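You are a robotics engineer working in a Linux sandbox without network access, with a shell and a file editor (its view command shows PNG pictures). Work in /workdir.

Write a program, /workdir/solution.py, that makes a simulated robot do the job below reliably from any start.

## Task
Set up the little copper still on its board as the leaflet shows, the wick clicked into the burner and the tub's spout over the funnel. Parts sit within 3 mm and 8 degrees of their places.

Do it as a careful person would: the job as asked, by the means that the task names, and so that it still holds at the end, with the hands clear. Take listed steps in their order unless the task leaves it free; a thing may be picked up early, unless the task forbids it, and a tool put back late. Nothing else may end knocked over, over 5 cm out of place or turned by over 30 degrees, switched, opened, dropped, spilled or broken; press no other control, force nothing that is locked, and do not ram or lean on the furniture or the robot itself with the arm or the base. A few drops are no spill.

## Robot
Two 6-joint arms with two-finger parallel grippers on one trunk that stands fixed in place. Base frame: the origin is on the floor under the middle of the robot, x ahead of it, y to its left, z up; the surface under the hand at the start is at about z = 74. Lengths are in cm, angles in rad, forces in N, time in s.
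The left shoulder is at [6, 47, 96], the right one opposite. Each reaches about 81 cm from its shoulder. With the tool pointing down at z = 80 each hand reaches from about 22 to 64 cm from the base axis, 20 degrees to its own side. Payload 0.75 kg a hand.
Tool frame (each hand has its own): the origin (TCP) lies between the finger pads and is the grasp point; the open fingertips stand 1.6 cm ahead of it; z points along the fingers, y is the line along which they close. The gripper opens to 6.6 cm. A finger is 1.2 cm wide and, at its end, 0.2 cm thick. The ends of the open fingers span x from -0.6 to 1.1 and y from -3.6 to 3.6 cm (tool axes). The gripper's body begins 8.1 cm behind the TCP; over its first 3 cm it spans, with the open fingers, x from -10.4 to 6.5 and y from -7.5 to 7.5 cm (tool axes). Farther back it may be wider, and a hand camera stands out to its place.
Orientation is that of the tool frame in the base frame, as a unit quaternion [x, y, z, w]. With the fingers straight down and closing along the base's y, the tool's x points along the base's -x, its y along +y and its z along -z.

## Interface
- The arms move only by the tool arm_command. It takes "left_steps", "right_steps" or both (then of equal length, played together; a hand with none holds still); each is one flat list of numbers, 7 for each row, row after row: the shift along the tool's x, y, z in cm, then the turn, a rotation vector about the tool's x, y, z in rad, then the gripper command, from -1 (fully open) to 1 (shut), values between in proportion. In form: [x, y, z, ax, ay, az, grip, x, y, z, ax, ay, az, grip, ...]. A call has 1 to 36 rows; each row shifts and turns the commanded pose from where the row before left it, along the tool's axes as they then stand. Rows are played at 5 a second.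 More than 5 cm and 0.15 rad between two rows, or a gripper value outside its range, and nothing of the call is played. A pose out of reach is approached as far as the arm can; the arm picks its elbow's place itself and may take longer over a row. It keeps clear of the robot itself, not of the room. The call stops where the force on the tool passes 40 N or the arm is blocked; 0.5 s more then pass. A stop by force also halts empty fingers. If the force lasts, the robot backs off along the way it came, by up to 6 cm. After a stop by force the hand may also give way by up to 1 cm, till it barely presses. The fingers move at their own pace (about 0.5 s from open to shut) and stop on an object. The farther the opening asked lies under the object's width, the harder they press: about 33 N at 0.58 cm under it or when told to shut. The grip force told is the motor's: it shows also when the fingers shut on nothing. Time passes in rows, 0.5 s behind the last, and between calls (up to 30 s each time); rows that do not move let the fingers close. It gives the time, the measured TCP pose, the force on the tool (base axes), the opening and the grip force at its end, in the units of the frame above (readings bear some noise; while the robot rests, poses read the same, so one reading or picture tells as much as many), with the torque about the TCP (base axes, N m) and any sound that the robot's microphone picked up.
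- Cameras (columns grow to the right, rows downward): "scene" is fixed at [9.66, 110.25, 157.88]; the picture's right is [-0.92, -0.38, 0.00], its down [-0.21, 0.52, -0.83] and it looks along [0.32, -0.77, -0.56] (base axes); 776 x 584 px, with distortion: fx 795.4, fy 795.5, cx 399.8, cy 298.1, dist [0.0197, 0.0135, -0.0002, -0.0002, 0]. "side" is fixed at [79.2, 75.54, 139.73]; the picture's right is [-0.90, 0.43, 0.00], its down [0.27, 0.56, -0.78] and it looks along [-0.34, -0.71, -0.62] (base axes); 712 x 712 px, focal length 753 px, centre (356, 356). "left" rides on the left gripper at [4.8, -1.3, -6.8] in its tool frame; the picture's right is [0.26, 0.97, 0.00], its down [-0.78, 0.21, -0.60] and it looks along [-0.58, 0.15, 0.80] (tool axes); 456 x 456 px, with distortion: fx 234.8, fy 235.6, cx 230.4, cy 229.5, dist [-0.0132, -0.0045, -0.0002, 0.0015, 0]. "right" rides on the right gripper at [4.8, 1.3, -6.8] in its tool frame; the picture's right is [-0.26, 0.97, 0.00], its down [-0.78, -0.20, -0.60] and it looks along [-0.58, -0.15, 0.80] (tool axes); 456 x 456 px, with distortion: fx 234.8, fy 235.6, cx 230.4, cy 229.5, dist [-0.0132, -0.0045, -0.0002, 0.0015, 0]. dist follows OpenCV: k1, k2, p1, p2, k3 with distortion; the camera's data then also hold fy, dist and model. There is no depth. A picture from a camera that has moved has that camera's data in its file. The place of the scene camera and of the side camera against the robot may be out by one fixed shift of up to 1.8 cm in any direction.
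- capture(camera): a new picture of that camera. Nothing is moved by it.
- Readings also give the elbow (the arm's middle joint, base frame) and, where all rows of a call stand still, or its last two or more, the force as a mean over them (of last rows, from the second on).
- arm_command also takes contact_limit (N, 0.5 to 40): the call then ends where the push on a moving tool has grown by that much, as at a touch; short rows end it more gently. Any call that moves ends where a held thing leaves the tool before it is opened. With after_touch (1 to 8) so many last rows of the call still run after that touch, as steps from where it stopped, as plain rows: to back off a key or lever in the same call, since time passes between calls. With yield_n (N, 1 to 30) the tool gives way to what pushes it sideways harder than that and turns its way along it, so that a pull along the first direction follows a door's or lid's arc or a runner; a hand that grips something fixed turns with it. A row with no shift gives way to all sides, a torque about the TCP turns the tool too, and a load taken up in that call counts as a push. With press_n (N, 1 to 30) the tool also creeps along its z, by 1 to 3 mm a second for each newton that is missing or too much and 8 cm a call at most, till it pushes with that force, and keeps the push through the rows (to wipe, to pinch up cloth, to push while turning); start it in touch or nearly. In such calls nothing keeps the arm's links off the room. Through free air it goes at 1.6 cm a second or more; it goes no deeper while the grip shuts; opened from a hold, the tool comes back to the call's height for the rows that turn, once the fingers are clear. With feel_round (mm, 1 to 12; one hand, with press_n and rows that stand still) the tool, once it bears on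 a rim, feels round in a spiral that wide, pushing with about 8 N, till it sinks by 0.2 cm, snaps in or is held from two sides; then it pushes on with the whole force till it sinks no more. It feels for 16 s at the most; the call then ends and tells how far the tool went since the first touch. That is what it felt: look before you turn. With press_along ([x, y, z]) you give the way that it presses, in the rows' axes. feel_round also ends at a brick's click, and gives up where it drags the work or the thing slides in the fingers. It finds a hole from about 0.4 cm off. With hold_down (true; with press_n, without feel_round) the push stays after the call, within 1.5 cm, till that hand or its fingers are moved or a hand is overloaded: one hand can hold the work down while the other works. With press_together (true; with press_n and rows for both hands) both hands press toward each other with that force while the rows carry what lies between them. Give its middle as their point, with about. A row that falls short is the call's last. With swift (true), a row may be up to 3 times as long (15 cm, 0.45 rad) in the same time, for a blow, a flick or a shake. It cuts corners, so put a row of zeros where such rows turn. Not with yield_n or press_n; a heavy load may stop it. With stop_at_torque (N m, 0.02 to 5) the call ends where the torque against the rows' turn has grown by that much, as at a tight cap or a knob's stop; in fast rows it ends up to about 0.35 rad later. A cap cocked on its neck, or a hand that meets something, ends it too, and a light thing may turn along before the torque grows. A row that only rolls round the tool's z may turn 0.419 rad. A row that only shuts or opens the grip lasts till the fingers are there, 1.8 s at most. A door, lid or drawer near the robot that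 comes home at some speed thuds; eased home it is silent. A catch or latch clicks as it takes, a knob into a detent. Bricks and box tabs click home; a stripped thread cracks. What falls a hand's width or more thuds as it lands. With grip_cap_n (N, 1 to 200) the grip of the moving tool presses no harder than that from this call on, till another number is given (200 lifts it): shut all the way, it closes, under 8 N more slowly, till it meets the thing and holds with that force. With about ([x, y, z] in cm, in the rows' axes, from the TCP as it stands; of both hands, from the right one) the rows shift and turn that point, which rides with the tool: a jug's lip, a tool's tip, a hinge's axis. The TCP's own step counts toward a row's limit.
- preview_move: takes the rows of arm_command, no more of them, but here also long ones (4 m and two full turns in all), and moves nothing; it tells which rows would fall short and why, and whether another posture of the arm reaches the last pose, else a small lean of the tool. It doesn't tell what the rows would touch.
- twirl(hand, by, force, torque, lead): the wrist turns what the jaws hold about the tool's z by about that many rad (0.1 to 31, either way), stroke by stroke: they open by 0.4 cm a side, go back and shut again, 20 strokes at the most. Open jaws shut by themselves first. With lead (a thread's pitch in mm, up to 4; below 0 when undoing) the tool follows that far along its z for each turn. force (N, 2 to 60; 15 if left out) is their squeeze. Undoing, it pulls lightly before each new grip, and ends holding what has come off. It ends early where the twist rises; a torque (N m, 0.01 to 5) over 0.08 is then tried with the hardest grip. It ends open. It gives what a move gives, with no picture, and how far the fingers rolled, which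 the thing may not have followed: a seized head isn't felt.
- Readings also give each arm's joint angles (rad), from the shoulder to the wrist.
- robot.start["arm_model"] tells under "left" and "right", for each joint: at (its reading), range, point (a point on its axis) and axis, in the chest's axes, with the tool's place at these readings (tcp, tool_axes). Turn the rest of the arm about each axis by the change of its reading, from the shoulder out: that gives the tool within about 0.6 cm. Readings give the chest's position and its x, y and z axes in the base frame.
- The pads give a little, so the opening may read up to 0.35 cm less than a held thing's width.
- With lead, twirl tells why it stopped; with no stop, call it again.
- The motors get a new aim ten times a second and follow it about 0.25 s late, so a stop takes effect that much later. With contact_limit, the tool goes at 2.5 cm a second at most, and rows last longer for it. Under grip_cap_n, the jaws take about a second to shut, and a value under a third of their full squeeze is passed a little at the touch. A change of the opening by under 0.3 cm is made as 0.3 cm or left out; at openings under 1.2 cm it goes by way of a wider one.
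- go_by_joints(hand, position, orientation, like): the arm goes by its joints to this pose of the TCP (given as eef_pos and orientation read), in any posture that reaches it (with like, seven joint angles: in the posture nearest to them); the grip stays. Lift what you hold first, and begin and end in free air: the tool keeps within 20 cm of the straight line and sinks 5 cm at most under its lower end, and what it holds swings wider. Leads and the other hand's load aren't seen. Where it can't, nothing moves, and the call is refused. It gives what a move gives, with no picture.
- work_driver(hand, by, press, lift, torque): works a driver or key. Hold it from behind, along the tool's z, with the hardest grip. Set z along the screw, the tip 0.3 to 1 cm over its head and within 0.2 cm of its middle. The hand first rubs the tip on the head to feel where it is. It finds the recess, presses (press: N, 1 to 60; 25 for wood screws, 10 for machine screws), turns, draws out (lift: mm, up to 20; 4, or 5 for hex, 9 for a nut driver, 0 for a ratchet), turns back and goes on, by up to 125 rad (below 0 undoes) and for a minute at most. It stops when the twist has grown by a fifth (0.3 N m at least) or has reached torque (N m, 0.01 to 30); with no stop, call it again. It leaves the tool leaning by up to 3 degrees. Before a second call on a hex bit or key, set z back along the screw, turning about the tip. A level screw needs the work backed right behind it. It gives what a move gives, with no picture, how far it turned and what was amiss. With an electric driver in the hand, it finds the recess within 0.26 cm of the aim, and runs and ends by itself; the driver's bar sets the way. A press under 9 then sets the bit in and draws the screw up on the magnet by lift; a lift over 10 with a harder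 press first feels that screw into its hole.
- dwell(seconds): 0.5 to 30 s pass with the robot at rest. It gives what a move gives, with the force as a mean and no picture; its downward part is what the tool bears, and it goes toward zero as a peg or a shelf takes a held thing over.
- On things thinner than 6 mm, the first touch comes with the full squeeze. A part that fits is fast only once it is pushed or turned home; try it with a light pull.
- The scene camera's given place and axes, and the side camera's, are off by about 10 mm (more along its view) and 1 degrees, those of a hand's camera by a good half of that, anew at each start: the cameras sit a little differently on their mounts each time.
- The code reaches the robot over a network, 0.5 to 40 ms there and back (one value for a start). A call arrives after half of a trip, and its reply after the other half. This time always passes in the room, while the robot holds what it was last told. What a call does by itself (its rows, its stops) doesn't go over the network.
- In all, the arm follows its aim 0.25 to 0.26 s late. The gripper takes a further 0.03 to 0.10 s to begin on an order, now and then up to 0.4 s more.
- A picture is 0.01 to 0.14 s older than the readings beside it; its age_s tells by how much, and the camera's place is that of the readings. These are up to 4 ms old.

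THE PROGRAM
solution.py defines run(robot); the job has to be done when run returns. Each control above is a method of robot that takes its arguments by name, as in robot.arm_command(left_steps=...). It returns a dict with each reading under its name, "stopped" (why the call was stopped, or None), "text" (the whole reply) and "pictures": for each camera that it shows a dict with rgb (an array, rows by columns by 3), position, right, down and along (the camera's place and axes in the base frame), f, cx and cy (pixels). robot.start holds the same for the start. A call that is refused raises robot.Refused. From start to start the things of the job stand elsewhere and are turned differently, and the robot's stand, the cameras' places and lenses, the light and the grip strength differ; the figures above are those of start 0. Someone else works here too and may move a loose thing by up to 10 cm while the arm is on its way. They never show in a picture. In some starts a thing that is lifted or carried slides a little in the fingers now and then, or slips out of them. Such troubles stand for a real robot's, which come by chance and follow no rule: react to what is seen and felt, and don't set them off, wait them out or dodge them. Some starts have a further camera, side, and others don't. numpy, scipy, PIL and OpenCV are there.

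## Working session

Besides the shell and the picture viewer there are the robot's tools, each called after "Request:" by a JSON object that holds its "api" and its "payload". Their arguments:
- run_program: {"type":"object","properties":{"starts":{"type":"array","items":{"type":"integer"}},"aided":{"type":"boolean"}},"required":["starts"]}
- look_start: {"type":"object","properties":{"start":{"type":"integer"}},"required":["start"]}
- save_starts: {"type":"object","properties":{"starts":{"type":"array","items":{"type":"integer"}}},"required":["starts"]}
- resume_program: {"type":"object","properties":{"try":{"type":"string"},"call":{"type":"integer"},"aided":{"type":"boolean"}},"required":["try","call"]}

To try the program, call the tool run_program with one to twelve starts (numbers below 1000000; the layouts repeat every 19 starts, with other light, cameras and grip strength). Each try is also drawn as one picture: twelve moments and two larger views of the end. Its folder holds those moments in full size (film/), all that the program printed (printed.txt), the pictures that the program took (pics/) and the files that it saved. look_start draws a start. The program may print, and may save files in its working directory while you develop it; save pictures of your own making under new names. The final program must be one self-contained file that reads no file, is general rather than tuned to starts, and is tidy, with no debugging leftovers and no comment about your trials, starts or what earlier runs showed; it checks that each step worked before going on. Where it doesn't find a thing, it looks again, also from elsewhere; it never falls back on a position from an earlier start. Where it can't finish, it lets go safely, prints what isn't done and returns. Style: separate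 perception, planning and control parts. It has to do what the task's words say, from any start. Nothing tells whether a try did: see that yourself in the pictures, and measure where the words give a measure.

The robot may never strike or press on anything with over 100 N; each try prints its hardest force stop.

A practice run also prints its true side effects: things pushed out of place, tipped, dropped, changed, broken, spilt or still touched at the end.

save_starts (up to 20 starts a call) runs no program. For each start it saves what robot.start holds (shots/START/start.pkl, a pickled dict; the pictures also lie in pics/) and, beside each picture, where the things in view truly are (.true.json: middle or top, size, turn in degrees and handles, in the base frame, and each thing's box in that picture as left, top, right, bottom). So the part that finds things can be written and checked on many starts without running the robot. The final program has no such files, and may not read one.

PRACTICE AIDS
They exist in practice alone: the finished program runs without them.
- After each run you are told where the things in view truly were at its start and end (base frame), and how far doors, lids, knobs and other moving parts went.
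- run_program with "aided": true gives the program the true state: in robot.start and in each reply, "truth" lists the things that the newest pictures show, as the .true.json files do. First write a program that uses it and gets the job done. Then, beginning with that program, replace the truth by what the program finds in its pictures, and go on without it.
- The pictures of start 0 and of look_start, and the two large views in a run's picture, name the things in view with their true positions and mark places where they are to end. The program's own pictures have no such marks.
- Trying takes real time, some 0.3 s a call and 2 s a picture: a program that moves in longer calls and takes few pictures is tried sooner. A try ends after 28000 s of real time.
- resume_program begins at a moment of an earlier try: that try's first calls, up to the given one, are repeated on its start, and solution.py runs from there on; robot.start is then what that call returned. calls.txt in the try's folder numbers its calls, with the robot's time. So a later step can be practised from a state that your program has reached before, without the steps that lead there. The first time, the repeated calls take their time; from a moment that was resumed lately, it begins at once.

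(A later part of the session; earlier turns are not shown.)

```bash
cd /workdir && cat src/h_space.py src/i_plans.py
```

```text
# =====================================================================================
# Planning: free space and routes through it
# =====================================================================================

CRUISE = TABLE + 10.5


def other_side(side):
    return SIDES[side == "left"]


@cache
def hand_points(side):
    """Points on a shut hand, which finger each moves with, and the room it needs: more, the farther from the tips."""
    found = []
    for sign, shape in [(0, PALMS[side]), *FINGERS.items()]:
        points = skin_of(shape, 0.3)
        points = points[np.argsort(-points[:, 2], kind="stable")]
        points = thinned(points, np.clip(0.3 + 0.17 * (1.6 - points[:, 2]), 0.3, 1.9))
        found.append(np.c_[points, np.full(len(points), sign), np.clip(0.11 * (1.6 - points[:, 2]), 0.1, 1.4)])
    table = np.vstack(found)
    return table[:, :3], table[:, 3], table[:, 4]


@cache
def part_points(name):
    return skin_of(SHAPES[name], 0.9)


def spare_room(points, pads, obstacles):
    """For each set of points: how much farther they are from the obstacles than need be, up to 2 cm."""
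    flat, pads = points.reshape(-1, 3), np.tile(pads, len(points))
    spare = np.full(len(flat), 2.0)
    squares = (flat ** 2).sum(1)
    for shape, place, margin in obstacles:
        middles = np.array([apply(place @ solid.place, solid.middle) for solid in shape])
        centre = middles[0]
        reach = (np.linalg.norm(middles - centre, axis=1) + [solid.reach for solid in shape]).max()
        close = np.flatnonzero(squares - 2 * flat @ centre + centre @ centre < (reach + margin + pads + 2) ** 2)
        for solid, middle in zip(shape, middles):
            near = close[np.linalg.norm(flat[close] - middle, axis=1) < solid.reach + margin + pads[close] + spare[close]]
            if len(near):
                distance = solid.distance(apply(inverse(place @ solid.place), flat[near]))
                spare[near] = np.minimum(spare[near], distance - pads[near] - margin)
    return spare.reshape(len(points), -1).min(1)


class Space:
    """The room around one arm. The other arm is left out, unless its joints are listed in others."""

    ARM_MARGIN = 2.5

    def __init__(self, belief, side, others=(), skip=()):
        self.belief, self.side, self.linkage = belief, side, belief.linkage(side)
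        self.load = [apply(belief.value[name], part_points(name)) for name in belief.things() if belief.parent[name] == side]
        self.obstacles = [(PLATFORM, pose(), 1.0)]
        self.obstacles += [(SHAPES[name], belief.pose(name), 1.5 * (name == "leaflet")) for name in belief.things()
                           if belief.root(name) not in SIDES and name not in skip]
        self.obstacles += [body for joints in others for body in self._other_arm(joints)]

    def _other_arm(self, joints):
        other, moved = other_side(self.side), self.belief.branch()
        moved.joints[other] = joints
        return [(*body, self.ARM_MARGIN) for name, body in moved.bodies().items()
                if name[0] == other or moved.root(name) == other]

    def crowded(self, postures, other_joints):
        """Whether the other arm is in the way of any of these postures."""
        points, pads = self.points(postures, OPEN, True)
        return spare_room(points, pads, self._other_arm(other_joints)).min() < 0

    def points(self, joints, opening, loaded):
        """For each row of joints: points on the arm, and the room that each needs."""
        hand, signs, pads = hand_points(self.side)
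        hand = np.vstack([hand + np.outer(signs, (0, opening / 2, 0))] + (self.load if loaded else []))
        frames = self.linkage.frames(joints)
        limb = np.outer(np.arange(0, 31, 3.0), UP)
        points = np.concatenate([apply(frames[5], hand), apply(frames[2], limb)], axis=1)
        return points, np.r_[pads, np.full(len(hand) - len(pads), 0.3), np.full(len(limb), 5.0)]

    def lowest(self, joints, opening, loaded=True):
        return self.points(joints, opening, loaded)[0][..., 2].min(1)

    def clearance(self, joints, opening, loaded=True, floor=TABLE):
        """For each row of joints: the room to spare, up to 2 cm."""
        points, pads = self.points(joints, opening, loaded)
        over_table = (points[..., 2] - np.maximum(TABLE + pads, floor)).min(1)
        return np.minimum(spare_room(points, pads, self.obstacles), over_table)

    def route(self, start, goal, opening):
        """Waypoints from start to goal that keep above the loose things, and wide of the rest."""
        ends = np.array([start, goal])
        end_points = self.linkage.tool(ends)[:, :3, 3]
        end_spare = np.minimum(self.clearance(ends, opening, floor=CRUISE - 2), 1.5) - 0.2

        def spare(joints):
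            away = np.linalg.norm(self.linkage.tool(joints)[:, None, :3, 3] - end_points, axis=-1)
            wanted = np.minimum((end_spare + 0.2 * away).min(1), 1.5)
            return self.clearance(joints, opening, floor=CRUISE - 2) - wanted

        @cache
        def passable(a, b):
            return spare(np.linspace(nodes[a], nodes[b], int(effort(nodes[a], nodes[b]) / 0.035) + 3)).min() > 0

        nodes = ends
        if passable(0, 1):
            return [goal]
        nodes = np.r_[ends, self._stations(start, goal, spare)]
        lengths = effort(nodes[:, None], nodes) + 0.25
        for _ in range(250):
            before = dijkstra(lengths, indices=0, return_predecessors=True)[1]
            if before[1] < 0:
                break
            chain = [1]
            while chain[0]:
                chain.insert(0, before[chain[0]])
            blocked = next((pair for pair in zip(chain, chain[1:]) if not passable(*pair)), None)
            if blocked is None:
                return list(nodes[chain[1:]])
            lengths[blocked] = np.inf
        raise NoWay(f"no free way for the {self.side} arm")

    def _stations(self, start, goal, spare):
        """Free postures beside the straight way, mostly above it and nearer to the shoulder."""
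        dice = np.random.default_rng(0)
        shares = np.clip(dice.uniform(-0.3, 1.3, (400, 1)), 0, 1)
        tools = self.linkage.tool(start + shares * (goal - start))
        inward = unit((self.linkage.base[:3, 3] - tools[:, :3, 3]) * (1, 1, 0))
        shifts = dice.uniform(0, 1, (400, 1)) * inward + np.outer(dice.uniform(-0.1, 1.2, 400), UP)
        joints = self.linkage.solve(shifted(tools, (shifts + 0.3 * dice.normal(size=(400, 3))) * dice.uniform(3, 22, (400, 1))))
        joints = joints[self.linkage.room(joints) > 0.02][:150]
        return joints[spare(joints) > 0][:36] if len(joints) else joints


def effort(a, b):
    """A distance between postures."""
    return np.linalg.norm((a - b) * (1, 1, 0.8, 0.35, 0.4, 0.25), axis=-1)

# =====================================================================================
# Planning: how to hold a part, where to set it down on the way, and from where to look
# =====================================================================================

HOVER = 2.5
PITCHES = np.multiply.outer([1, -1], [0.1, 10, 20, 28, 36, 44, 52, 60, 75, 90, 105, 120, 140, 160]).ravel() * DEG
TURNS = np.arange(0, 360, 10) * DEG
FAIR_COST = 6.5


def seat_pose(belief, seat):
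    """Where a seat is now; the tub's points along the board, and the pipe's lies between its two sockets."""
    place = belief.pose(seat.base) @ seat.place
    if seat is SEATS["tub"]:
        return pose(place[:3, 3], belief.pose("board")[:3, :3])
    if seat is SEATS["pipe"]:
        short, long = apply(belief.pose("helmet"), (0, 0, 2.51)), apply(belief.pose("coil"), (0, 0, 7.21))
        return pose((short + long) / 2, rot_z(heading(long - short)))
    return place


def misplacement(name, goal, place):
    """The shift and the turn that would bring a part to a goal; a round part may be turned anyhow about its axis."""
    if name in KEYED:
        return difference(goal, place)
    return np.r_[goal[:3, 3] - place[:3, 3], rot_log(rot_onto(goal[:3, 2], place[:3, 2]))]


def seat_error(belief, name, seat):
    return misplacement(name, seat_pose(belief, seat), belief.pose(name))


def sits_on(belief, name, seat):
    error = seat_error(belief, name, seat)
    return (np.linalg.norm(error[:2]) < 0.35 and -0.35 - seat.early < error[2] < 0.35
            and np.linalg.norm(error[3:]) < 6 * DEG)


def likely_poses(belief, name):
    """Where a lost thing may well be: in the holder, where it was last seen, or on its seat if it was lost there."""
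    poses = [belief.pose("holder") @ IN_HOLDER[name]] if name in IN_HOLDER else []
    if name in belief.shape:
        poses.append(belief.pose(name))
        if name in SEATS and np.linalg.norm(seat_error(belief, name, SEATS[name])[:2]) < 2:
            poses.append(seat_pose(belief, SEATS[name]))
    return poses


def foreseen(belief, name):
    """The belief as it will be when this part's turn has come."""
    belief = belief.branch()
    for earlier, seat in takewhile(lambda item: item[0] != name, SEATS.items()):
        belief.add_thing(earlier, seat_pose(belief, seat))
    return belief


@dataclass
class Column:
    """A hand's upright way down to a tool pose at which it has this hold; rise is how far above that it starts."""
    side: str
    tool: np.ndarray
    rise: float
    hold: Hold

    def postures(self, belief):
        """From the top to the bottom."""
        return belief.linkage(self.side).solve(shifted(self.tool, np.outer([1, 0.5, 0], self.rise * UP)))


class Site:
    """A pose of a part, and how well hands get at it there; depth is how far it sits in its base."""

    def __init__(self, belief, name, place, depth=0.0, hold=None):
        self.name, self.place, self.belief, self.hold = name, place, belief.branch(), hold or HOLDS[name]
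        self.belief.add_thing(name, place)
        self.opening = self.hold.release_opening if depth else self.hold.approach_opening
        self.rise = max(CRUISE - apply(place, part_points(name))[:, 2].min(), depth + HOVER + 1)

    def rate(self, side, tools):
        """What each tool pose costs, and its joints."""
        space = Space(self.belief, side, skip=[self.name])
        levels = [space.linkage.solve(shifted(tools, height * UP)) for height in (0, self.rise / 2, self.rise)]
        room = np.min([space.linkage.room(joints) for joints in levels], axis=0)
        steady = np.abs(levels[0] - levels[2]).max(1) < 1.3
        spare = np.where((room > 0.03) & steady & (tools[:, 2, 2] < -0.3) & (np.abs(tools[:, 2, 1]) < 0.35), 1.0, -1.0)
        for joints in levels:
            free = spare > 0
            if free.any():
                spare[free] = np.minimum(spare[free], space.clearance(joints[free], self.opening))
        lean = np.arctan2(-tools[:, 2, 0], -tools[:, 2, 2])
        cost = (6 * np.maximum(0.45 - spare, 0) + 12 * np.maximum(0.28 - room, 0) + 8 * np.abs(tools[:, 2, 1])
                + 0.15 * (levels[0][:, 3] ** 2 + levels[0][:, 5] ** 2) + ((lean - self.hold.lean) / 0.6) ** 2)
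        return np.where(spare > 0, cost, np.inf), levels[0]

    @cached_property
    def grips(self):
        """Tool poses by pitch, wall and bearing; then their costs and their joints, for each hand."""
        tools = self.place @ part_grips(self.hold)
        costs, joints = zip(*[self.rate(side, tools.reshape(-1, 4, 4)) for side in SIDES])
        layout = (2, *tools.shape[:3])
        return tools, np.reshape(costs, layout) + grip_costs(self.name, self.hold), np.reshape(joints, (*layout, 6))

    @property
    def least_cost(self):
        return self.grips[1].min()

    @property
    def best_side(self):
        return SIDES[self.grips[1].reshape(2, -1).min(1).argmin()]


def seat_site(belief, name, seat, hold=None):
    return Site(belief, name, shifted(seat_pose(belief, seat), seat.early * UP), seat.depth, hold)


@cache
def part_grips(hold):
    """Tool poses in a part's frame: by pitch, by skew or by the wall that is taken, and by bearing."""
    pitch, wall, skew, bearing = grid(PITCHES, (-1, 1) if hold.wall else (0,), hold.skews, TURNS).T
    axes = rot_z(bearing) @ rot_about(0, skew) @ tool_axes(0, pitch)
    height = hold.tip + hold.reach * np.abs(np.cos(pitch)) + 0.5 * np.abs(np.sin(pitch))
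    contact = (hold.x, 0, 0) + np.outer(height, UP) + hold.radius * wall[:, None] * axes[..., 1]
    return pose(contact - axes @ (0.19, 0, 1.6 - hold.reach), axes).reshape(len(PITCHES), -1, len(TURNS), 4, 4)


@cache
def grip_costs(name, hold):
    """A skewed grip costs a little; one in which the hand does not keep clear of the part itself is ruled out."""
    grips = part_grips(hold)
    points, signs, pads = hand_points("left")
    points = apply(grips.reshape(-1, 4, 4), points + np.outer(signs, (0, hold.width / 2 + 0.3, 0)))
    near = np.linalg.norm(points, axis=-1) < 13
    gaps = np.full(near.shape, np.inf)
    gaps[near] = np.min([solid.distance(apply(inverse(solid.place), points[near])) for solid in SHAPES[name]], axis=0)
    skew = np.arcsin(np.clip(grips[..., 2, 1], -1, 1))
    return np.where((gaps > pads).all(1).reshape(skew.shape), np.abs(np.sin(2 * skew)) + 0.5 * np.abs(skew), np.inf)


def best_transfer(start, goal):
    """The cost and the column of the cheapest grip that suits both sites; a round part may turn on the way."""
    (tools, first, joints), (_, second, later) = start.grips, goal.grips
    costs = first[..., None] + second[..., None, :] + 0.4 * effort(joints[..., None, :], later[..., None, :, :])
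    if start.name in KEYED:
        costs = np.where(np.eye(len(TURNS), dtype=bool), costs, np.inf)
    side, *grip, _ = np.unravel_index(costs.argmin(), costs.shape)
    return costs.min(), Column(SIDES[side], tools[tuple(grip)], start.rise, start.hold)


def plan_press(belief):
    """The column down which a hand comes to the top of the wick, as upright as it can."""
    site = Site(belief, "wick", belief.pose("wick"), hold=WICK_BY_ITS_TOP)
    tools, costs, _ = site.grips
    if np.isinf(costs.min()):
        raise Trouble("no hand can press the wick")
    side, *grip = np.unravel_index(costs.argmin(), costs.shape)
    return Column(SIDES[side], tools[tuple(grip)], site.rise, site.hold)


def plan_drop(belief, name, hold, seat):
    """The column down which a held part goes onto a seat, as it lies in the hand now."""
    side, site = belief.parent[name], seat_site(belief, name, seat, hold)
    tools = site.place @ pose(rotation=rot_z(TURNS[:1] if name in KEYED else TURNS)) @ inverse(belief.value[name])
    costs, joints = site.rate(side, tools)
    costs += 0.4 * effort(joints, belief.joints[side])
    if np.isinf(costs.min()):
        raise Trouble(f"the {name} cannot be set down there as it is held")
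    return Column(side, tools[costs.argmin()], site.rise, hold)


def free_spots(beliefs, name, sides, count):
    """Bare places on the table, those first that lie handy for these arms."""
    taken = np.vstack([apply(belief.pose(other), part_points(other))[:, :2] for belief in beliefs
                       for other in belief.things() if other != name and belief.root(other) not in SIDES])
    spots = grid(np.arange(28.0, 66, 2), np.arange(-46.0, 56, 2))
    gap = cKDTree(taken).query(spots)[0] - np.linalg.norm(part_points(name)[:, :2], axis=1).max()
    spots, gap = spots[gap > 1], gap[gap > 1]
    cost = 0.7 * np.maximum(7 - gap, 0) + 0.02 * np.linalg.norm(spots - beliefs[0].pose(name)[:2, 3], axis=1)
    for side in sides:
        cost += np.maximum(np.abs(np.linalg.norm(spots - Linkage.nominal(side).base[:2, 3], axis=1) - 42) - 7, 0) / 4
    return thinned(spots[np.argsort(cost)], 5)[:count]


def stopovers(beliefs, name, sides, standing):
    """Seats on which a part can wait, standing or lying."""
    if name == "pipe" and standing:
        return [seat for seat in PIPE_ASKEW if all(has_room(belief, name, seat) for belief in beliefs)]
    rest = pose(TABLE * UP) if standing else min(resting_poses(name), key=lambda rest: abs(rest[2, 2]))
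    turns = TURNS[:1] if standing and name not in KEYED else TURNS[::4]
    seats = [Seat(None, pose((*spot, 0), rot_z(turn)) @ rest) for spot in free_spots(beliefs, name, sides, 8) for turn in turns]
    if name == "thermometer" and not sits_on(beliefs[0], name, THERMOMETER_POST):
        seats.insert(0, THERMOMETER_POST)
    return seats


def has_room(belief, name, seat):
    points = apply(seat_pose(belief, seat), part_points(name))
    obstacles = Space(belief, "left", skip=[name, seat.base]).obstacles
    return points[:, 0].min() > 26 and spare_room(points[None], np.ones(len(points)), obstacles)[0] > 0


def plan_refuge(belief, name, hold):
    """A free place on which a held part can be set down."""
    for standing in (True, False)[name == "wick":]:
        for seat in stopovers([belief], name, [belief.parent[name]], standing):
            with suppress(Trouble):
                plan_drop(belief, name, hold, seat)
                return seat
    raise Trouble(f"there is no place to set the {name} down")


@dataclass
class Move:
    """A part is taken at the foot of a column, and brought to a seat."""
    name: str
    column: Column
    seat: Seat


def present_site(belief, name):
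    """Where a part is now; the wick is taken anyhow if its collar is hard to get at."""
    site = Site(belief, name, belief.pose(name))
    return Site(belief, name, site.place, hold=WICK_ANYHOW) if name == "wick" and site.least_cost > 3 else site


def plan_stopover(belief, then, name, to_beat, suits=lambda site: True):
    """A move to a place from which the part gets to its own seat more easily, once things stand as in then."""
    start, goal, move = present_site(belief, name), seat_site(then, name, SEATS[name]), None
    if np.isinf(start.least_cost):
        return None
    for seat in stopovers([belief, then], name, {start.best_side, goal.best_side}, start.place[2, 2] > 0.9):
        second = best_transfer(seat_site(then, name, seat), goal)[0]
        if 1 + second < to_beat:
            stop = seat_site(belief, name, seat, start.hold)
            first, column = best_transfer(start, stop)
            if 1 + first < to_beat and suits(stop):
                to_beat, move = 1 + max(first, second), Move(name, column, seat)
        if to_beat < FAIR_COST - 1:
            break
    return move


def plan_unblocking(belief, name, others):
    """A move for one of the other parts that keeps the hands from this one."""
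    def freed(belief):
        return present_site(belief, name).least_cost < 5

    for other in sorted(others, key=lambda other: np.linalg.norm(belief.pose(other) - belief.pose(name), axis=0)[3])[:3]:
        without = belief.branch()
        without.forget(other)
        if freed(without):
            move = plan_stopover(belief, foreseen(belief, other), other, np.inf, lambda site: freed(site.belief))
            if move:
                return move
    return None


def plan_clearing(belief, names):
    """A move for one of these later parts, if the growing still would wall it in."""
    for name in names:
        place, then = belief.pose(name), foreseen(belief, name)
        if name not in ("pipe", "wick") and np.linalg.norm(place[:2, 3] - belief.pose("board")[:2, 3]) < 30:
            later = Site(then, name, place).least_cost
            if later > 3.5 and later > Site(belief, name, place).least_cost + 1.5:
                move = plan_stopover(belief, then, name, later + 2)
                if move:
                    return move
    return None


def plan_move(belief, todo):
    """The next move on the way to seating the first of these parts."""
    name, *later = todo
    move = plan_clearing(belief, later)
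    if move:
        return move
    cost, column = best_transfer(Site(belief, name, belief.pose(name)), seat_site(belief, name, SEATS[name]))
    move = plan_stopover(belief, belief, name, cost) if cost > FAIR_COST else None
    if move is None and np.isinf(cost):
        move = plan_unblocking(belief, name, later)
        if move is None:
            raise Trouble(f"no hand can bring the {name} to its place")
    return move or Move(name, column, SEATS[name])


def plan_view(belief, side, target, subjects, busy=(), across=None, distance=20.0):
    """Joints at which the hand's camera has a free, slanting view of a point, best at a right angle to across.

    busy lists the postures of the other arm that must stay free; in the last one it may hide the point.
    """
    dice, linkage, mount = np.random.default_rng(0), belief.linkage(side), belief.value[side, "camera"][:3, 3]
    bearing, pitch, aside, stretch = dice.uniform((-np.pi, -0.1, 0.15, 0.8), (np.pi, 0.9, 0.55, 1.7), (6000, 4)).T
    axes = tool_axes(bearing, pitch)
    sights = np.einsum("nij,nj->ni", axes, unit(np.c_[-np.sin(aside), np.full(6000, -mount[1] / 9), np.cos(aside)]))
    eyes = target - distance * stretch[:, None] * sights
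    joints = linkage.solve(pose(eyes - axes @ mount, axes))
    room = linkage.room(joints)
    costs = (6 * (stretch - 0.9) ** 2 + ((np.arcsin(-sights[:, 2]) - 0.55) / 0.3) ** 2 + 8 * np.maximum(0.3 - room, 0)
             + 0.15 * (joints[:, 3] ** 2 + joints[:, 5] ** 2) + 0.5 * effort(joints, belief.joints[side]))
    if across is not None:
        costs += 4 * np.cos(heading(sights) - heading(across)) ** 2
    costs[(room < 0.06) | (eyes[:, 2] < CRUISE + 3)] = np.inf
    space, seen = Space(belief, side, busy), belief.branch()
    if len(busy):
        seen.joints[other_side(side)] = busy[-1]
    solids = [(solid, place @ solid.place) for name, (shape, place) in seen.bodies().items()
              if name not in subjects and name[0] != side for solid in shape]
    points = target + grid(*[(-1.5, 0, 1.5)] * 2, (0, 1))
    best, chosen = np.inf, None
    for batch in np.argsort(costs)[:min(480, np.isfinite(costs).sum()) // 24 * 24].reshape(-1, 24):
        if costs[batch[0]] > best:
            break
        for index in batch[space.clearance(joints[batch], OPEN, floor=CRUISE - 1.5) > 0.8]:
            if costs[index] < best:
                offsets = points - eyes[index]
                hidden = cast(solids, eyes[index], unit(offsets))[0] < np.linalg.norm(offsets, axis=1) - 2.5
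                best, chosen = min((best, chosen), (costs[index] + 10 * hidden.mean(), index), key=lambda pair: pair[0])
    return None if chosen is None else joints[chosen]


class Survey:
    """Chooses views from above, each of which shows as much as it can of what has not been seen well."""

    SPOTS = grid(np.arange(26.0, 72, 2.5), np.arange(-47.0, 64, 2.5), [TABLE + 1.5])

    def __init__(self, seed=0):
        self.seen, self.dice = np.zeros(len(self.SPOTS)), np.random.default_rng(seed)

    def sight(self, belief, side):
        """How well the hand's camera sees each spot, from 0 to 1."""
        view = belief.pose((side, "camera"))
        local, rays = apply(inverse(view), self.SPOTS), self.SPOTS - view[:3, 3]
        ranges = np.linalg.norm(rays, axis=1)
        plain = (np.abs(local[:, :2]) < 0.9 * local[:, 2:]).all(1) & (ranges < 60)
        solids = [(solid, place @ solid.place) for name, (shape, place) in belief.bodies().items()
                  if name != (side, "palm") for solid in shape]
        plain[plain] = cast(solids, view[:3, 3], unit(rays[plain]))[0] > ranges[plain]
        wide = cv2.blur(plain.reshape(len(np.unique(self.SPOTS[:, 0])), -1).astype(float), (3, 3)).ravel()
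        return wide ** 3 * np.minimum(40 / ranges, 1) ** 2

    def note(self, belief, side):
        self.seen += self.sight(belief, side)

    def next_view(self, belief, side):
        """The joints and the opening for the next picture, or None."""
        x, y, z, bearing, pitch = self.dice.uniform((32, 4, 100, -0.8, -0.3), (52, 56, 108, 0.8, 0.45), (150, 5)).T
        space, trial = Space(belief, side, [belief.joints[other_side(side)]]), belief.branch()
        postures = space.linkage.solve(pose(np.c_[x, -space.linkage.sign * y, z], tool_axes(bearing, pitch)))
        postures = postures[(space.linkage.room(postures) > 0.05) & (space.clearance(postures, OPEN) > 1.5)][:60]

        def worth(view):
            trial.move_arm(side, *view)
            return self.sight(trial, side) @ np.exp(-1.5 * self.seen) * (1 - 0.1 * effort(view[0], belief.joints[side]))

        return max(zip(postures, self.dice.choice([1.0, 3.5, OPEN], len(postures))), key=worth, default=None)
```

```bash
cd /workdir && cat src/e_belief.py src/f_tracker.py src/j_arm.py src/k_rig.py
```

```text
# =====================================================================================
# Perception: one Kalman filter for the arms' true shape, the cameras' mounts and the things' poses
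# =====================================================================================


class Belief:
    """A tree of frames: things ride on the table (None), on a hand (its side's name) or on another thing."""

    SHOULDER = (0.6, 0.6, 0.5, 0.006, 0.006, 0.006)
    OFFSETS = (0.008, 0.01, 0.012, 0.03, 0.03, 0.03)
    SLACK = np.array([1.5, 2.5, 2.5, 3.5, 3.5, 3.5]) * 1e-3
    MOUNT = (0.5, 0.5, 0.6, 0.009, 0.009, 0.009)

    def __init__(self):
        self.value, self.parent, self.block, self.shape = {}, {}, {}, {}
        self.joints = {}
        self.cov = np.zeros((0, 0))

    def branch(self):
        """A copy to try something on."""
        other = copy(self)
        other.__dict__ = {key: item.copy() for key, item in self.__dict__.items()}
        return other

    def adopt(self, other):
        self.__dict__ = other.__dict__

    def put(self, name, value, spread, parent=None):
        """Sets a frame anew; spread is its uncertainty along and about its own axes."""
        if name not in self.block:
            self.block[name] = slice(len(self.cov), len(self.cov) + 6)
            self.cov = np.pad(self.cov, (0, 6))
        self.value[name], self.parent[name] = value, parent
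        self.cov[self.block[name]] = self.cov[:, self.block[name]] = 0
        self.loosen(name, spread)

    def loosen(self, name, spread, axes=np.eye(6)):
        self.cov[self.block[name], self.block[name]] += (axes * np.square(spread)) @ axes.T

    def add_arm(self, side, joints, mount):
        self.joints[side] = joints
        self.put((side, "shoulder"), Linkage.nominal(side).base, self.SHOULDER)
        self.put((side, "offsets"), np.zeros(6), self.OFFSETS)
        self.put((side, "slack"), np.zeros(6), self.SLACK)
        self.put((side, "camera"), mount, self.MOUNT, side)

    def shake(self, name, spread):
        """Adds uncertainty along and about the base's axes."""
        self.loosen(name, spread, np.kron(np.eye(2), self.pose(name)[:3, :3].T))

    def add_thing(self, name, place, spread=np.zeros(6), parent=None):
        self.put(name, inverse(self.pose(parent)) @ place, np.zeros(6), parent)
        self.shape[name] = SHAPES[name]
        self.shake(name, spread)

    def move_arm(self, side, joints, width):
        """The joints' slack changes the more, the farther they turn."""
        kept = np.exp(-np.abs(joints - self.joints[side]) / 0.25)
        block = self.block[side, "slack"]
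        self.value[side, "slack"] = self.value[side, "slack"] * kept
        self.cov[block] *= kept[:, None]
        self.cov[:, block] *= kept
        self.loosen((side, "slack"), self.SLACK * np.sqrt(1 - kept ** 2))
        self.joints[side] = joints
        for sign, shape in FINGERS.items():
            self.put((side, sign), pose((0, sign * width / 2, 0)), (0, 0.02, 0, 0, 0, 0), side)
            self.shape[side, sign] = shape

    def recall(self, picture):
        """Puts the arms as they stood for this picture."""
        for side, (joints, width) in picture.arms.items():
            self.move_arm(side, joints, width)

    def forget(self, name):
        self.shape.pop(name, None)

    def hand_over(self, name, parent):
        """Lets a thing ride on another frame from now on."""
        place, block = self.pose(name), self.block[name]
        change = np.eye(len(self.cov))
        change[block] = inverse(adjoint(place[:3, 3], place[:3, :3])) @ (self.slopes(name) - self.slopes(parent))
        self.cov = change @ self.cov @ change.T
        self.value[name], self.parent[name] = inverse(self.pose(parent)) @ place, parent

    def linkage(self, side):
        return replace(Linkage.nominal(side), base=self.value[side, "shoulder"],
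                       offsets=self.value[side, "offsets"] + self.value[side, "slack"])

    def pose(self, name):
        if name in SIDES:
            return self.linkage(name).tool(self.joints[name])
        return pose() if name is None else self.pose(self.parent[name]) @ self.value[name]

    def chain(self, name):
        """A frame, the one that it rides on, and so on."""
        return [] if name is None else [name] + self.chain(self.parent.get(name))

    def root(self, name):
        """The hand that carries a thing, or else the thing on the table that does."""
        return self.chain(name)[-1]

    def things(self):
        return [name for name in self.shape if name in SHAPES]

    def bodies(self):
        """Everything that can hide something or be in the way, as shapes with poses."""
        bodies = {name: (shape, self.pose(name)) for name, shape in self.shape.items()}
        for side in SIDES:
            frames = self.linkage(side).frames(self.joints[side])
            bodies.update({(side, "upper"): (LIMB, frames[1]), (side, "fore"): (LIMB, frames[2]),
                           (side, "palm"): (PALMS[side], frames[5])})
        return bodies

    def slopes(self, name):
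        """How a frame's twist follows from a change of the filter's state."""
        if name is None:
            return np.zeros((6, len(self.cov)))
        if name in SIDES:
            result = self.slopes((name, "shoulder"))
            for part in ("offsets", "slack"):
                result[:, self.block[name, part]] = self.linkage(name).twists(self.joints[name])
            return result
        result, place = self.slopes(self.parent[name]), self.pose(name)
        result[:, self.block[name]] = adjoint(place[:3, 3], place[:3, :3])
        return result

    def relative(self, name, other):
        """How a frame's step against another frame follows from a change of the state."""
        return inverse(adjoint(self.pose(name)[:3, 3])) @ (self.slopes(name) - self.slopes(other))

    def doubt(self, name, other):
        """The standard deviation of a frame's origin against another frame, in its worst direction."""
        slopes = self.relative(name, other)[:3]
        return np.sqrt(np.linalg.eigvalsh(slopes @ self.cov @ slopes.T)[-1])

    def learn(self, slopes, noise, weights, pull):
        """Takes in a measurement of slopes @ state + noise, given in information form."""
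        reach = self.cov @ slopes.T
        gain = reach @ inverse(np.eye(len(slopes)) + weights @ (slopes @ reach + noise))
        self.cov = self.cov - gain @ weights @ reach.T
        self.cov = (self.cov + self.cov.T) / 2
        state = gain @ pull
        for name, value in self.value.items():
            step = state[self.block[name]]
            self.value[name] = value + step if value.ndim == 1 else value @ nudged(pose(), step)


class Fit:
    """Lays the edges of some bodies onto a picture's, as far as the belief's doubts allow."""

    NOISE = np.array([0.015, 0.015, 0.015, 0.002, 0.002, 0.002, 0.3])
    FEWEST = 12

    def __init__(self, belief, picture, names):
        self.belief, self.picture = belief, picture
        camera = (picture.side, "camera")
        self.view = belief.pose(camera)
        self.bodies = {name: body for name, body in belief.bodies().items() if name != (picture.side, "palm")}
        self.names, self.scores = list(names), {}
        self.outline = self._outline(np.zeros(7 * len(names)))
        if len(self.outline.pixels) < self.FEWEST:
            return
        self.slopes = np.vstack([np.pad(belief.relative(name, camera), ((0, 1), (0, 0))) for name in names])
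        self.noise = np.diag(np.tile(self.NOISE ** 2, len(names)))
        self.spread = self.slopes @ belief.cov @ self.slopes.T + self.noise
        self.steps = self._search()
        for blur in (2.2, 1.4, 0.9):
            self._refine(blur)
        for index, name in enumerate(names):
            own = (self.outline.body == index) & self.outline.contour
            if own.sum() >= self.FEWEST:
                self.scores[name] = self.weight[own].mean() / 0.8

    def _outline(self, steps):
        moved = {name: (self.bodies[name][0], nudged(self.bodies[name][1], step[:6]))
                 for name, step in zip(self.names, steps.reshape(-1, 7))}
        return Outline(self.picture, self.view, {**self.bodies, **moved}, self.names)

    def _search(self):
        """Tries many likely steps, then ever finer changes of the best ones."""
        outline, dice = self.outline, np.random.default_rng(0)
        values, vectors = np.linalg.eigh(self.spread)
        root = vectors * np.sqrt(np.maximum(values, 0))
        _, sizes, axes = np.linalg.svd(outline.rates @ root / np.sqrt(len(outline.rates)), full_matrices=False)
        if sizes[0] < 1.0:
            return np.zeros(len(root))
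        root, sizes = root @ axes[sizes > 0.5].T, sizes[sizes > 0.5]
        some = dice.permutation(len(outline.pixels))[:250]
        moves = (outline.moves[some] @ root).reshape(-1, len(sizes)).T
        trials = 1.3 * dice.normal(size=(2000, len(sizes)))
        for radius in np.geomspace(np.clip(sizes[0] / 3, 1.5, 6), 0.8, 7):
            pixels = outline.pixels[some] + (trials @ moves).reshape(len(trials), -1, 2)
            nearness = self.picture.edge_nearness(pixels, outline.normals[some], radius).mean(1)
            best = trials[np.argsort(0.5 * (trials ** 2).sum(1) - 70 * nearness)[:50]]
            trials = np.repeat(best, 12, axis=0)
            trials = np.r_[best, trials + np.minimum(0.7 * radius / sizes, 0.6) * dice.normal(size=trials.shape)]
        return root @ best[0]

    def _refine(self, blur):
        self.outline = self._outline(self.steps)
        where, worth = self.outline.candidates(round(2.5 * blur + 1))
        drawn = self.outline.rates @ (self.steps * np.tile([1, 1, 1, 1, 1, 1, 0], len(self.names)))
        for _ in range(4):
            target, self.weight = soft_match(where, worth, self.outline.rates @ self.steps - drawn, blur)
            self.target = target + drawn
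            weights, pull = self._information(self.weight / blur ** 2)
            self.steps = self.spread @ np.linalg.solve(np.eye(len(pull)) + weights @ self.spread, pull)

    def _information(self, weight):
        weighted = self.outline.rates.T * weight
        return weighted @ self.outline.rates, weighted @ self.target

    def commit(self, least=0.6):
        """Teaches the belief what the bodies show that fit well enough; returns their names."""
        good = [name for name, score in self.scores.items() if score >= least]
        if good:
            used = np.isin(self.outline.body, [self.names.index(name) for name in good])
            self.belief.learn(self.slopes, self.noise, *self._information(self.weight * used))
        return good


SURE = 0.7
JOLT = np.array([1, 1, 1, 0.25, 0.25, 0.25])


def jolt(belief, name, size):
    """Allows for a thing having moved by about size; one that stands or lies flat on the table stays so."""
    slant = abs(belief.pose(name)[2, 2])
    flat = belief.parent[name] is None and not 0.04 < slant < 0.998
    belief.shake(name, size * JOLT * ((1, 1, 0, 0, 0, 0.4 if slant > 0.5 else 2) if flat else 1))


def track(belief, picture, watched):
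    """Follows the things near the camera, group by group; returns how well each that shows fits.

    The watched things come last, and are also sought farther from where they are believed to be.
    """
    groups, scores = {}, {}
    for name in belief.things():
        if np.linalg.norm(belief.pose(name)[:3, 3] - picture.told[:3, 3]) < 42 and name != "leaflet":
            groups.setdefault(belief.root(name), []).append(name)
    for names in sorted(groups.values(), key=lambda names: (any(name in watched for name in names), -len(names))):
        best = Fit(belief.branch(), picture, names)
        for name in (name for name in names if name in watched):
            for size in (0.25, 0.9):
                if best.scores.get(name, 1) < 0.95 - 0.15 * size:
                    trial = belief.branch()
                    jolt(trial, name, size)
                    fit = Fit(trial, picture, names)
                    if fit.scores.get(name, 0) > max(best.scores[name] + 0.05, SURE):
                        best = fit
        best.commit(SURE)
        belief.adopt(best.belief)
        scores.update(best.scores)
    return scores

# =====================================================================================
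# Control: driving the soft joints
# =====================================================================================


def grip_for(opening):
    return float(np.clip(1 - 2 * opening / OPEN, -1, 1))


class Arm:
    """Plays moves as rows of arm_command, leading each joint by the lag that its friction causes."""

    ROW_SHIFT, ROW_TURN = 4.6, 0.14
    BAND = np.array([2.5, 20, 8, 3, 3, 3]) * 1e-3
    BACK_OFF = np.array([14, 0, 28, 0, 0, 0]) * 1e-3

    def __init__(self, robot, side):
        self.robot, self.side, self.linkage = robot, side, Linkage.nominal(side)
        self.grip, self.way = -1.0, np.zeros(6)
        self.sag = np.array([0, -10, 0, 0, 0, 0]) * 1e-3
        self.take(robot.start)
        self.aim = self.linkage.tool(self.joints - self.lag(self.joints, 0))

    def take(self, reply):
        self.reply = reply
        rough = self.linkage.tool(np.array(reply[self.side + "_joint angles"])[[0, 1, 3, 4, 5, 6]])
        self.joints = self.linkage.solve(pose(reply[self.side + "_eef_pos"], rough[:3, :3]))
        self.width = reply[self.side + "_gripper_width"]

    @property
    def tool(self):
        return self.linkage.tool(self.joints)

    @property
    def aim_joints(self):
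        return self.linkage.solve(self.aim)

    def lag(self, joints, way):
        """How far from its aim each joint comes to rest, after moving this way."""
        stretch = 30 * (np.sin(joints[..., 1] + Linkage.BEND) + np.sin(joints[..., 1] + joints[..., 2]))
        return self.sag - way * self.BAND + np.multiply.outer(stretch, [0, 0.0007, 0, 0, 0, 0])

    def restate_aim(self):
        """Tells the robot its aim outright, since rows count from an aim that a stop may have changed."""
        self.take(self.robot.go_by_joints(hand=self.side, position=self.aim[:3, 3].tolist(),
                                          orientation=Rotation.from_matrix(self.aim[:3, :3]).as_quat().tolist(),
                                          like=np.insert(self.aim_joints, 2, 0).tolist()))

    def rows_through(self, aims):
        rows = []
        for aim in aims:
            step = inverse(self.aim) @ aim
            shift, turn = step[:3, 3].round(2), rot_log(step[:3, :3]).round(5)
            rows.append([*shift.tolist(), *turn.tolist(), self.grip])
            self.aim = self.aim @ pose(shift, rot_exp(turn))
        return rows

    def rows_to(self, joints, pace=1.0):
        start = self.aim_joints
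        for count in range(1, 400):
            aims = self.linkage.tool(np.linspace(start, joints, count + 1))
            steps = inverse(aims[:-1]) @ aims[1:]
            if max(np.linalg.norm(steps[:, :3, 3], axis=1).max() / self.ROW_SHIFT,
                   np.linalg.norm(rot_log(steps[:, :3, :3]), axis=1).max() / self.ROW_TURN) < pace:
                break
        return self.rows_through(aims[1:])

    def send(self, rows, **options):
        for first in range(0, len(rows), 36):
            steps = [number for row in rows[first:first + 36] for number in row]
            self.take(self.robot.arm_command(**{self.side + "_steps": steps}, **options))
            if self.reply["stopped"] or "out of reach" in self.reply["text"]:
                reason = self.reply["stopped"] or "out of reach"
                self.way = np.zeros(6)
                self.aim = self.linkage.tool(self.joints - self.lag(self.joints, 0))
                self.restate_aim()
                raise Trouble(f"the {self.side} arm stopped: {reason}")

    def follow(self, path, pace=1.0):
        """Moves the joints' readings along a path through free air."""
        path = np.array(path)
        steps = np.diff(np.r_[[self.joints], path], axis=0)
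        ways = np.clip(steps / (0.25 * self.BAND), -1, 1)
        self.send([row for aim in path - self.lag(path, ways) for row in self.rows_to(aim, pace)])
        self.way = ways[-1]
        surprise = self.joints - self.aim_joints - self.lag(self.joints, self.way)
        self.sag = self.sag + np.abs(self.way) * [0.3, 0.7, 0.7, 0.2, 0.2, 0.2] * surprise

    def inch(self, step, tip=(0, 0, 0), tolerance=0.045):
        """A short, exact step of a point on the tool. The big joints always end going one way, so their lag cancels."""
        goal = nudged(self.tool, step)
        wrists = self.linkage.frames(np.array([self.joints - self.BACK_OFF, self.joints]))[4][:, :3, 3]
        back = wrists[0] - wrists[1]
        if step[3:].any() or step[2] > 0.15 or self.way[:3].min() < 1:
            self.follow(self.linkage.solve(shifted(goal, [0.5 * back + 0.8 * UP, 0 * UP])))
        for gain in (1, 0.8, 0.6, 0.6, 0.6):
            error = apply(goal, tip) - apply(self.tool, tip)
            if np.linalg.norm(error[:2]) < tolerance and error[2] > -0.15:
                break
            aim = shifted(self.aim, np.r_[gain * error[:2], min(error[2], 0)])
            self.send(self.rows_through(shifted(aim, [back, back, 0 * UP])))

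    def slide(self, shift, **options):
        """Goes on slowly without turning, as down into a hole."""
        count = int(np.linalg.norm(shift) / 0.35) + 1
        self.send(self.rows_through(shifted(self.aim, np.linspace(0, shift, count + 1)[1:])), **options)

    def set_opening(self, opening, force=200.0):
        self.grip = grip_for(opening)
        self.send([[0, 0, 0, 0, 0, 0, self.grip]], grip_cap_n=force)

# =====================================================================================
# Control: both arms with their cameras, moving about and looking
# =====================================================================================

ALIKE = ("thermometer", "sieve", "funnel")


class Rig:
    def __init__(self, robot):
        self.robot, self.belief, self.mounts = robot, Belief(), {}
        self.arms = {side: Arm(robot, side) for side in SIDES}
        self.doubted, self.searches = set(), 1
        for side, arm in self.arms.items():
            self.mounts[side] = inverse(arm.linkage.tool(arm.joints)) @ Picture(side, robot.start["pictures"][side]).told
            self.belief.add_arm(side, arm.joints, self.mounts[side])
            with self.moving(side):
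                arm.restate_aim()

    @contextmanager
    def moving(self, side):
        """Lends out an arm, and tells the belief afterwards where it has got to."""
        try:
            yield self.arms[side]
        finally:
            self.belief.move_arm(side, self.arms[side].joints, self.arms[side].width)

    def held(self, side):
        return next((name for name in self.belief.things() if self.belief.parent[name] == side), None)

    def picture(self, side):
        """The camera's told pose gives the joints more finely than their own readings do."""
        picture = Picture(side, self.robot.capture(camera=side)["pictures"][side])
        with self.moving(side) as arm:
            arm.joints = arm.linkage.solve(picture.told @ inverse(self.mounts[side]))
        picture.arms = {name: (arm.joints, arm.width) for name, arm in self.arms.items()}
        return picture

    def look(self, sides, watched):
        """Updates the belief from these cameras; returns each thing's best score."""
        scores = {}
        for picture in [self.picture(side) for side in sides]:
            for name, score in track(self.belief, picture, watched).items():
                scores[name] = max(score, scores.get(name, 0))
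        self.doubted = {name for name in self.doubted | set(scores)
                        if scores.get(name, 0) < (SURE if name in self.doubted else 0.5)}
        return scores

    def glide(self, side, tool, pace=0.5):
        """Moves the tool along a straight line, as far as the arm reaches."""
        linkage, start = self.belief.linkage(side), self.belief.pose(side)
        step = difference(tool, start)
        path = linkage.solve(nudged(start, np.linspace(0, step, int(np.linalg.norm(step) / 2.5) + 2)[1:]))
        path = list(takewhile(lambda joints: linkage.room(joints) > -0.05, path))
        if path:
            with self.moving(side) as arm:
                arm.follow(path, pace)

    def rise(self, side, least=0.0):
        """Lifts a hand, and what it holds, straight up out of the things around it."""
        space, tool, width = Space(self.belief, side), self.belief.pose(side), self.arms[side].width
        heights = max(least, CRUISE - space.lowest(self.belief.joints[side][None], width)[0]) + np.arange(10)
        spare = space.clearance(space.linkage.solve(shifted(tool, np.outer(heights, UP))), width)
        height = heights[np.argmax(spare >= min(0.4, spare.max()))]
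        if height > 0.8:
            self.glide(side, shifted(tool, height * UP))

    def travel(self, side, postures, opening=None):
        """Goes to the first of these postures; the other arm makes way if it is near any of them."""
        other = other_side(side)
        self.rise(side)
        if Space(self.belief, side).crowded(postures, self.belief.joints[other]):
            self.park(other)
        try:
            self._route(side, postures[0], opening)
        except NoWay:
            self.park(other)
            self._route(side, postures[0], opening)

    def _route(self, side, goal, opening):
        space = Space(self.belief, side, [self.belief.joints[other_side(side)]])
        with self.moving(side) as arm:
            path = space.route(arm.joints, goal, max(arm.width, opening or 0))
            if opening is not None:
                arm.grip = grip_for(opening)
            arm.follow(path, 0.7)

    def park(self, side):
        linkage = self.arms[side].linkage
        joints = linkage.solve(pose((30, -40 * linkage.sign, 103), tool_axes(0, 0.1)))
        if effort(joints, self.arms[side].joints) > 0.05:
            self.rise(side)
            self._route(side, joints, None)

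    def take_view(self, side, target, subjects, **wishes):
        """Brings a free hand's camera to a view of a point; tells whether there is one."""
        busy = wishes.pop("busy", [self.belief.joints[other_side(side)]])
        joints = None if self.held(side) else plan_view(self.belief, side, target, subjects, busy, **wishes)
        if joints is None:
            return False
        try:
            self.rise(side)
            self._route(side, joints, OPEN)
        except NoWay:
            return False
        return True

    def survey(self, plan, count=5):
        """Pictures of the table from above, by the free hands."""
        pictures = []
        for side in (side for side in SIDES if not self.held(side)):
            self.park(other_side(side))
            for _ in range(count):
                view = plan.next_view(self.belief, side)
                if view:
                    self.travel(side, view[0][None], view[1])
                    pictures.append(self.picture(side))
                    self._calibrate(pictures[-1])
                    plan.note(self.belief, side)
        return pictures

    def _calibrate(self, picture):
        """The fingers in a picture show how the camera sits on its mount."""
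        fit = Fit(self.belief, picture, [(picture.side, sign) for sign in FINGERS])
        if len(fit.scores) == 2 and min(fit.scores.values()) > 0.85:
            fit.commit()

    def close_ups(self, name, distance):
        """Pictures from two sides of the place where a thing is believed to be."""
        target, pictures, across = self.belief.pose(name)[:3, 3], [], None
        sides = sorted(SIDES, key=lambda side: np.linalg.norm(Linkage.nominal(side).base[:3, 3] - target))
        for side in (sides[0], sides[0], sides[1], sides[1]):
            if len(pictures) < 2 and not self.held(side):
                self.park(other_side(side))
                if self.take_view(side, target, [name], across=across, distance=distance):
                    pictures.append(self.picture(side))
                    across = target - pictures[-1].told[:3, 3]
        return pictures

    def search(self, pictures, names, **options):
        """Looks for things in earlier pictures; returns those that were not found."""
        found = find_things(self.belief, pictures, {name: likely_poses(self.belief, name) for name in names}, **options)
        for side, arm in self.arms.items():
            self.belief.move_arm(side, arm.joints, arm.width)
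        self.doubted -= set(found)
        return [name for name in names if name not in found]

    def find_again(self, name):
        """Looks for a thing where it was last seen, then around there, then all over the table."""
        pictures, plan = [], Survey(self.searches)
        self.searches += 1
        for distance in (16, 28) if name in self.belief.shape else ():
            pictures += self.close_ups(name, distance)
            if pictures and not self.search(pictures, [name], tipped=True, nearby=True):
                return
        for _ in range(2):
            if not self.search(self.survey(plan, 4), [name], tipped=True):
                return
        raise Trouble(f"the {name} is not to be found")
```

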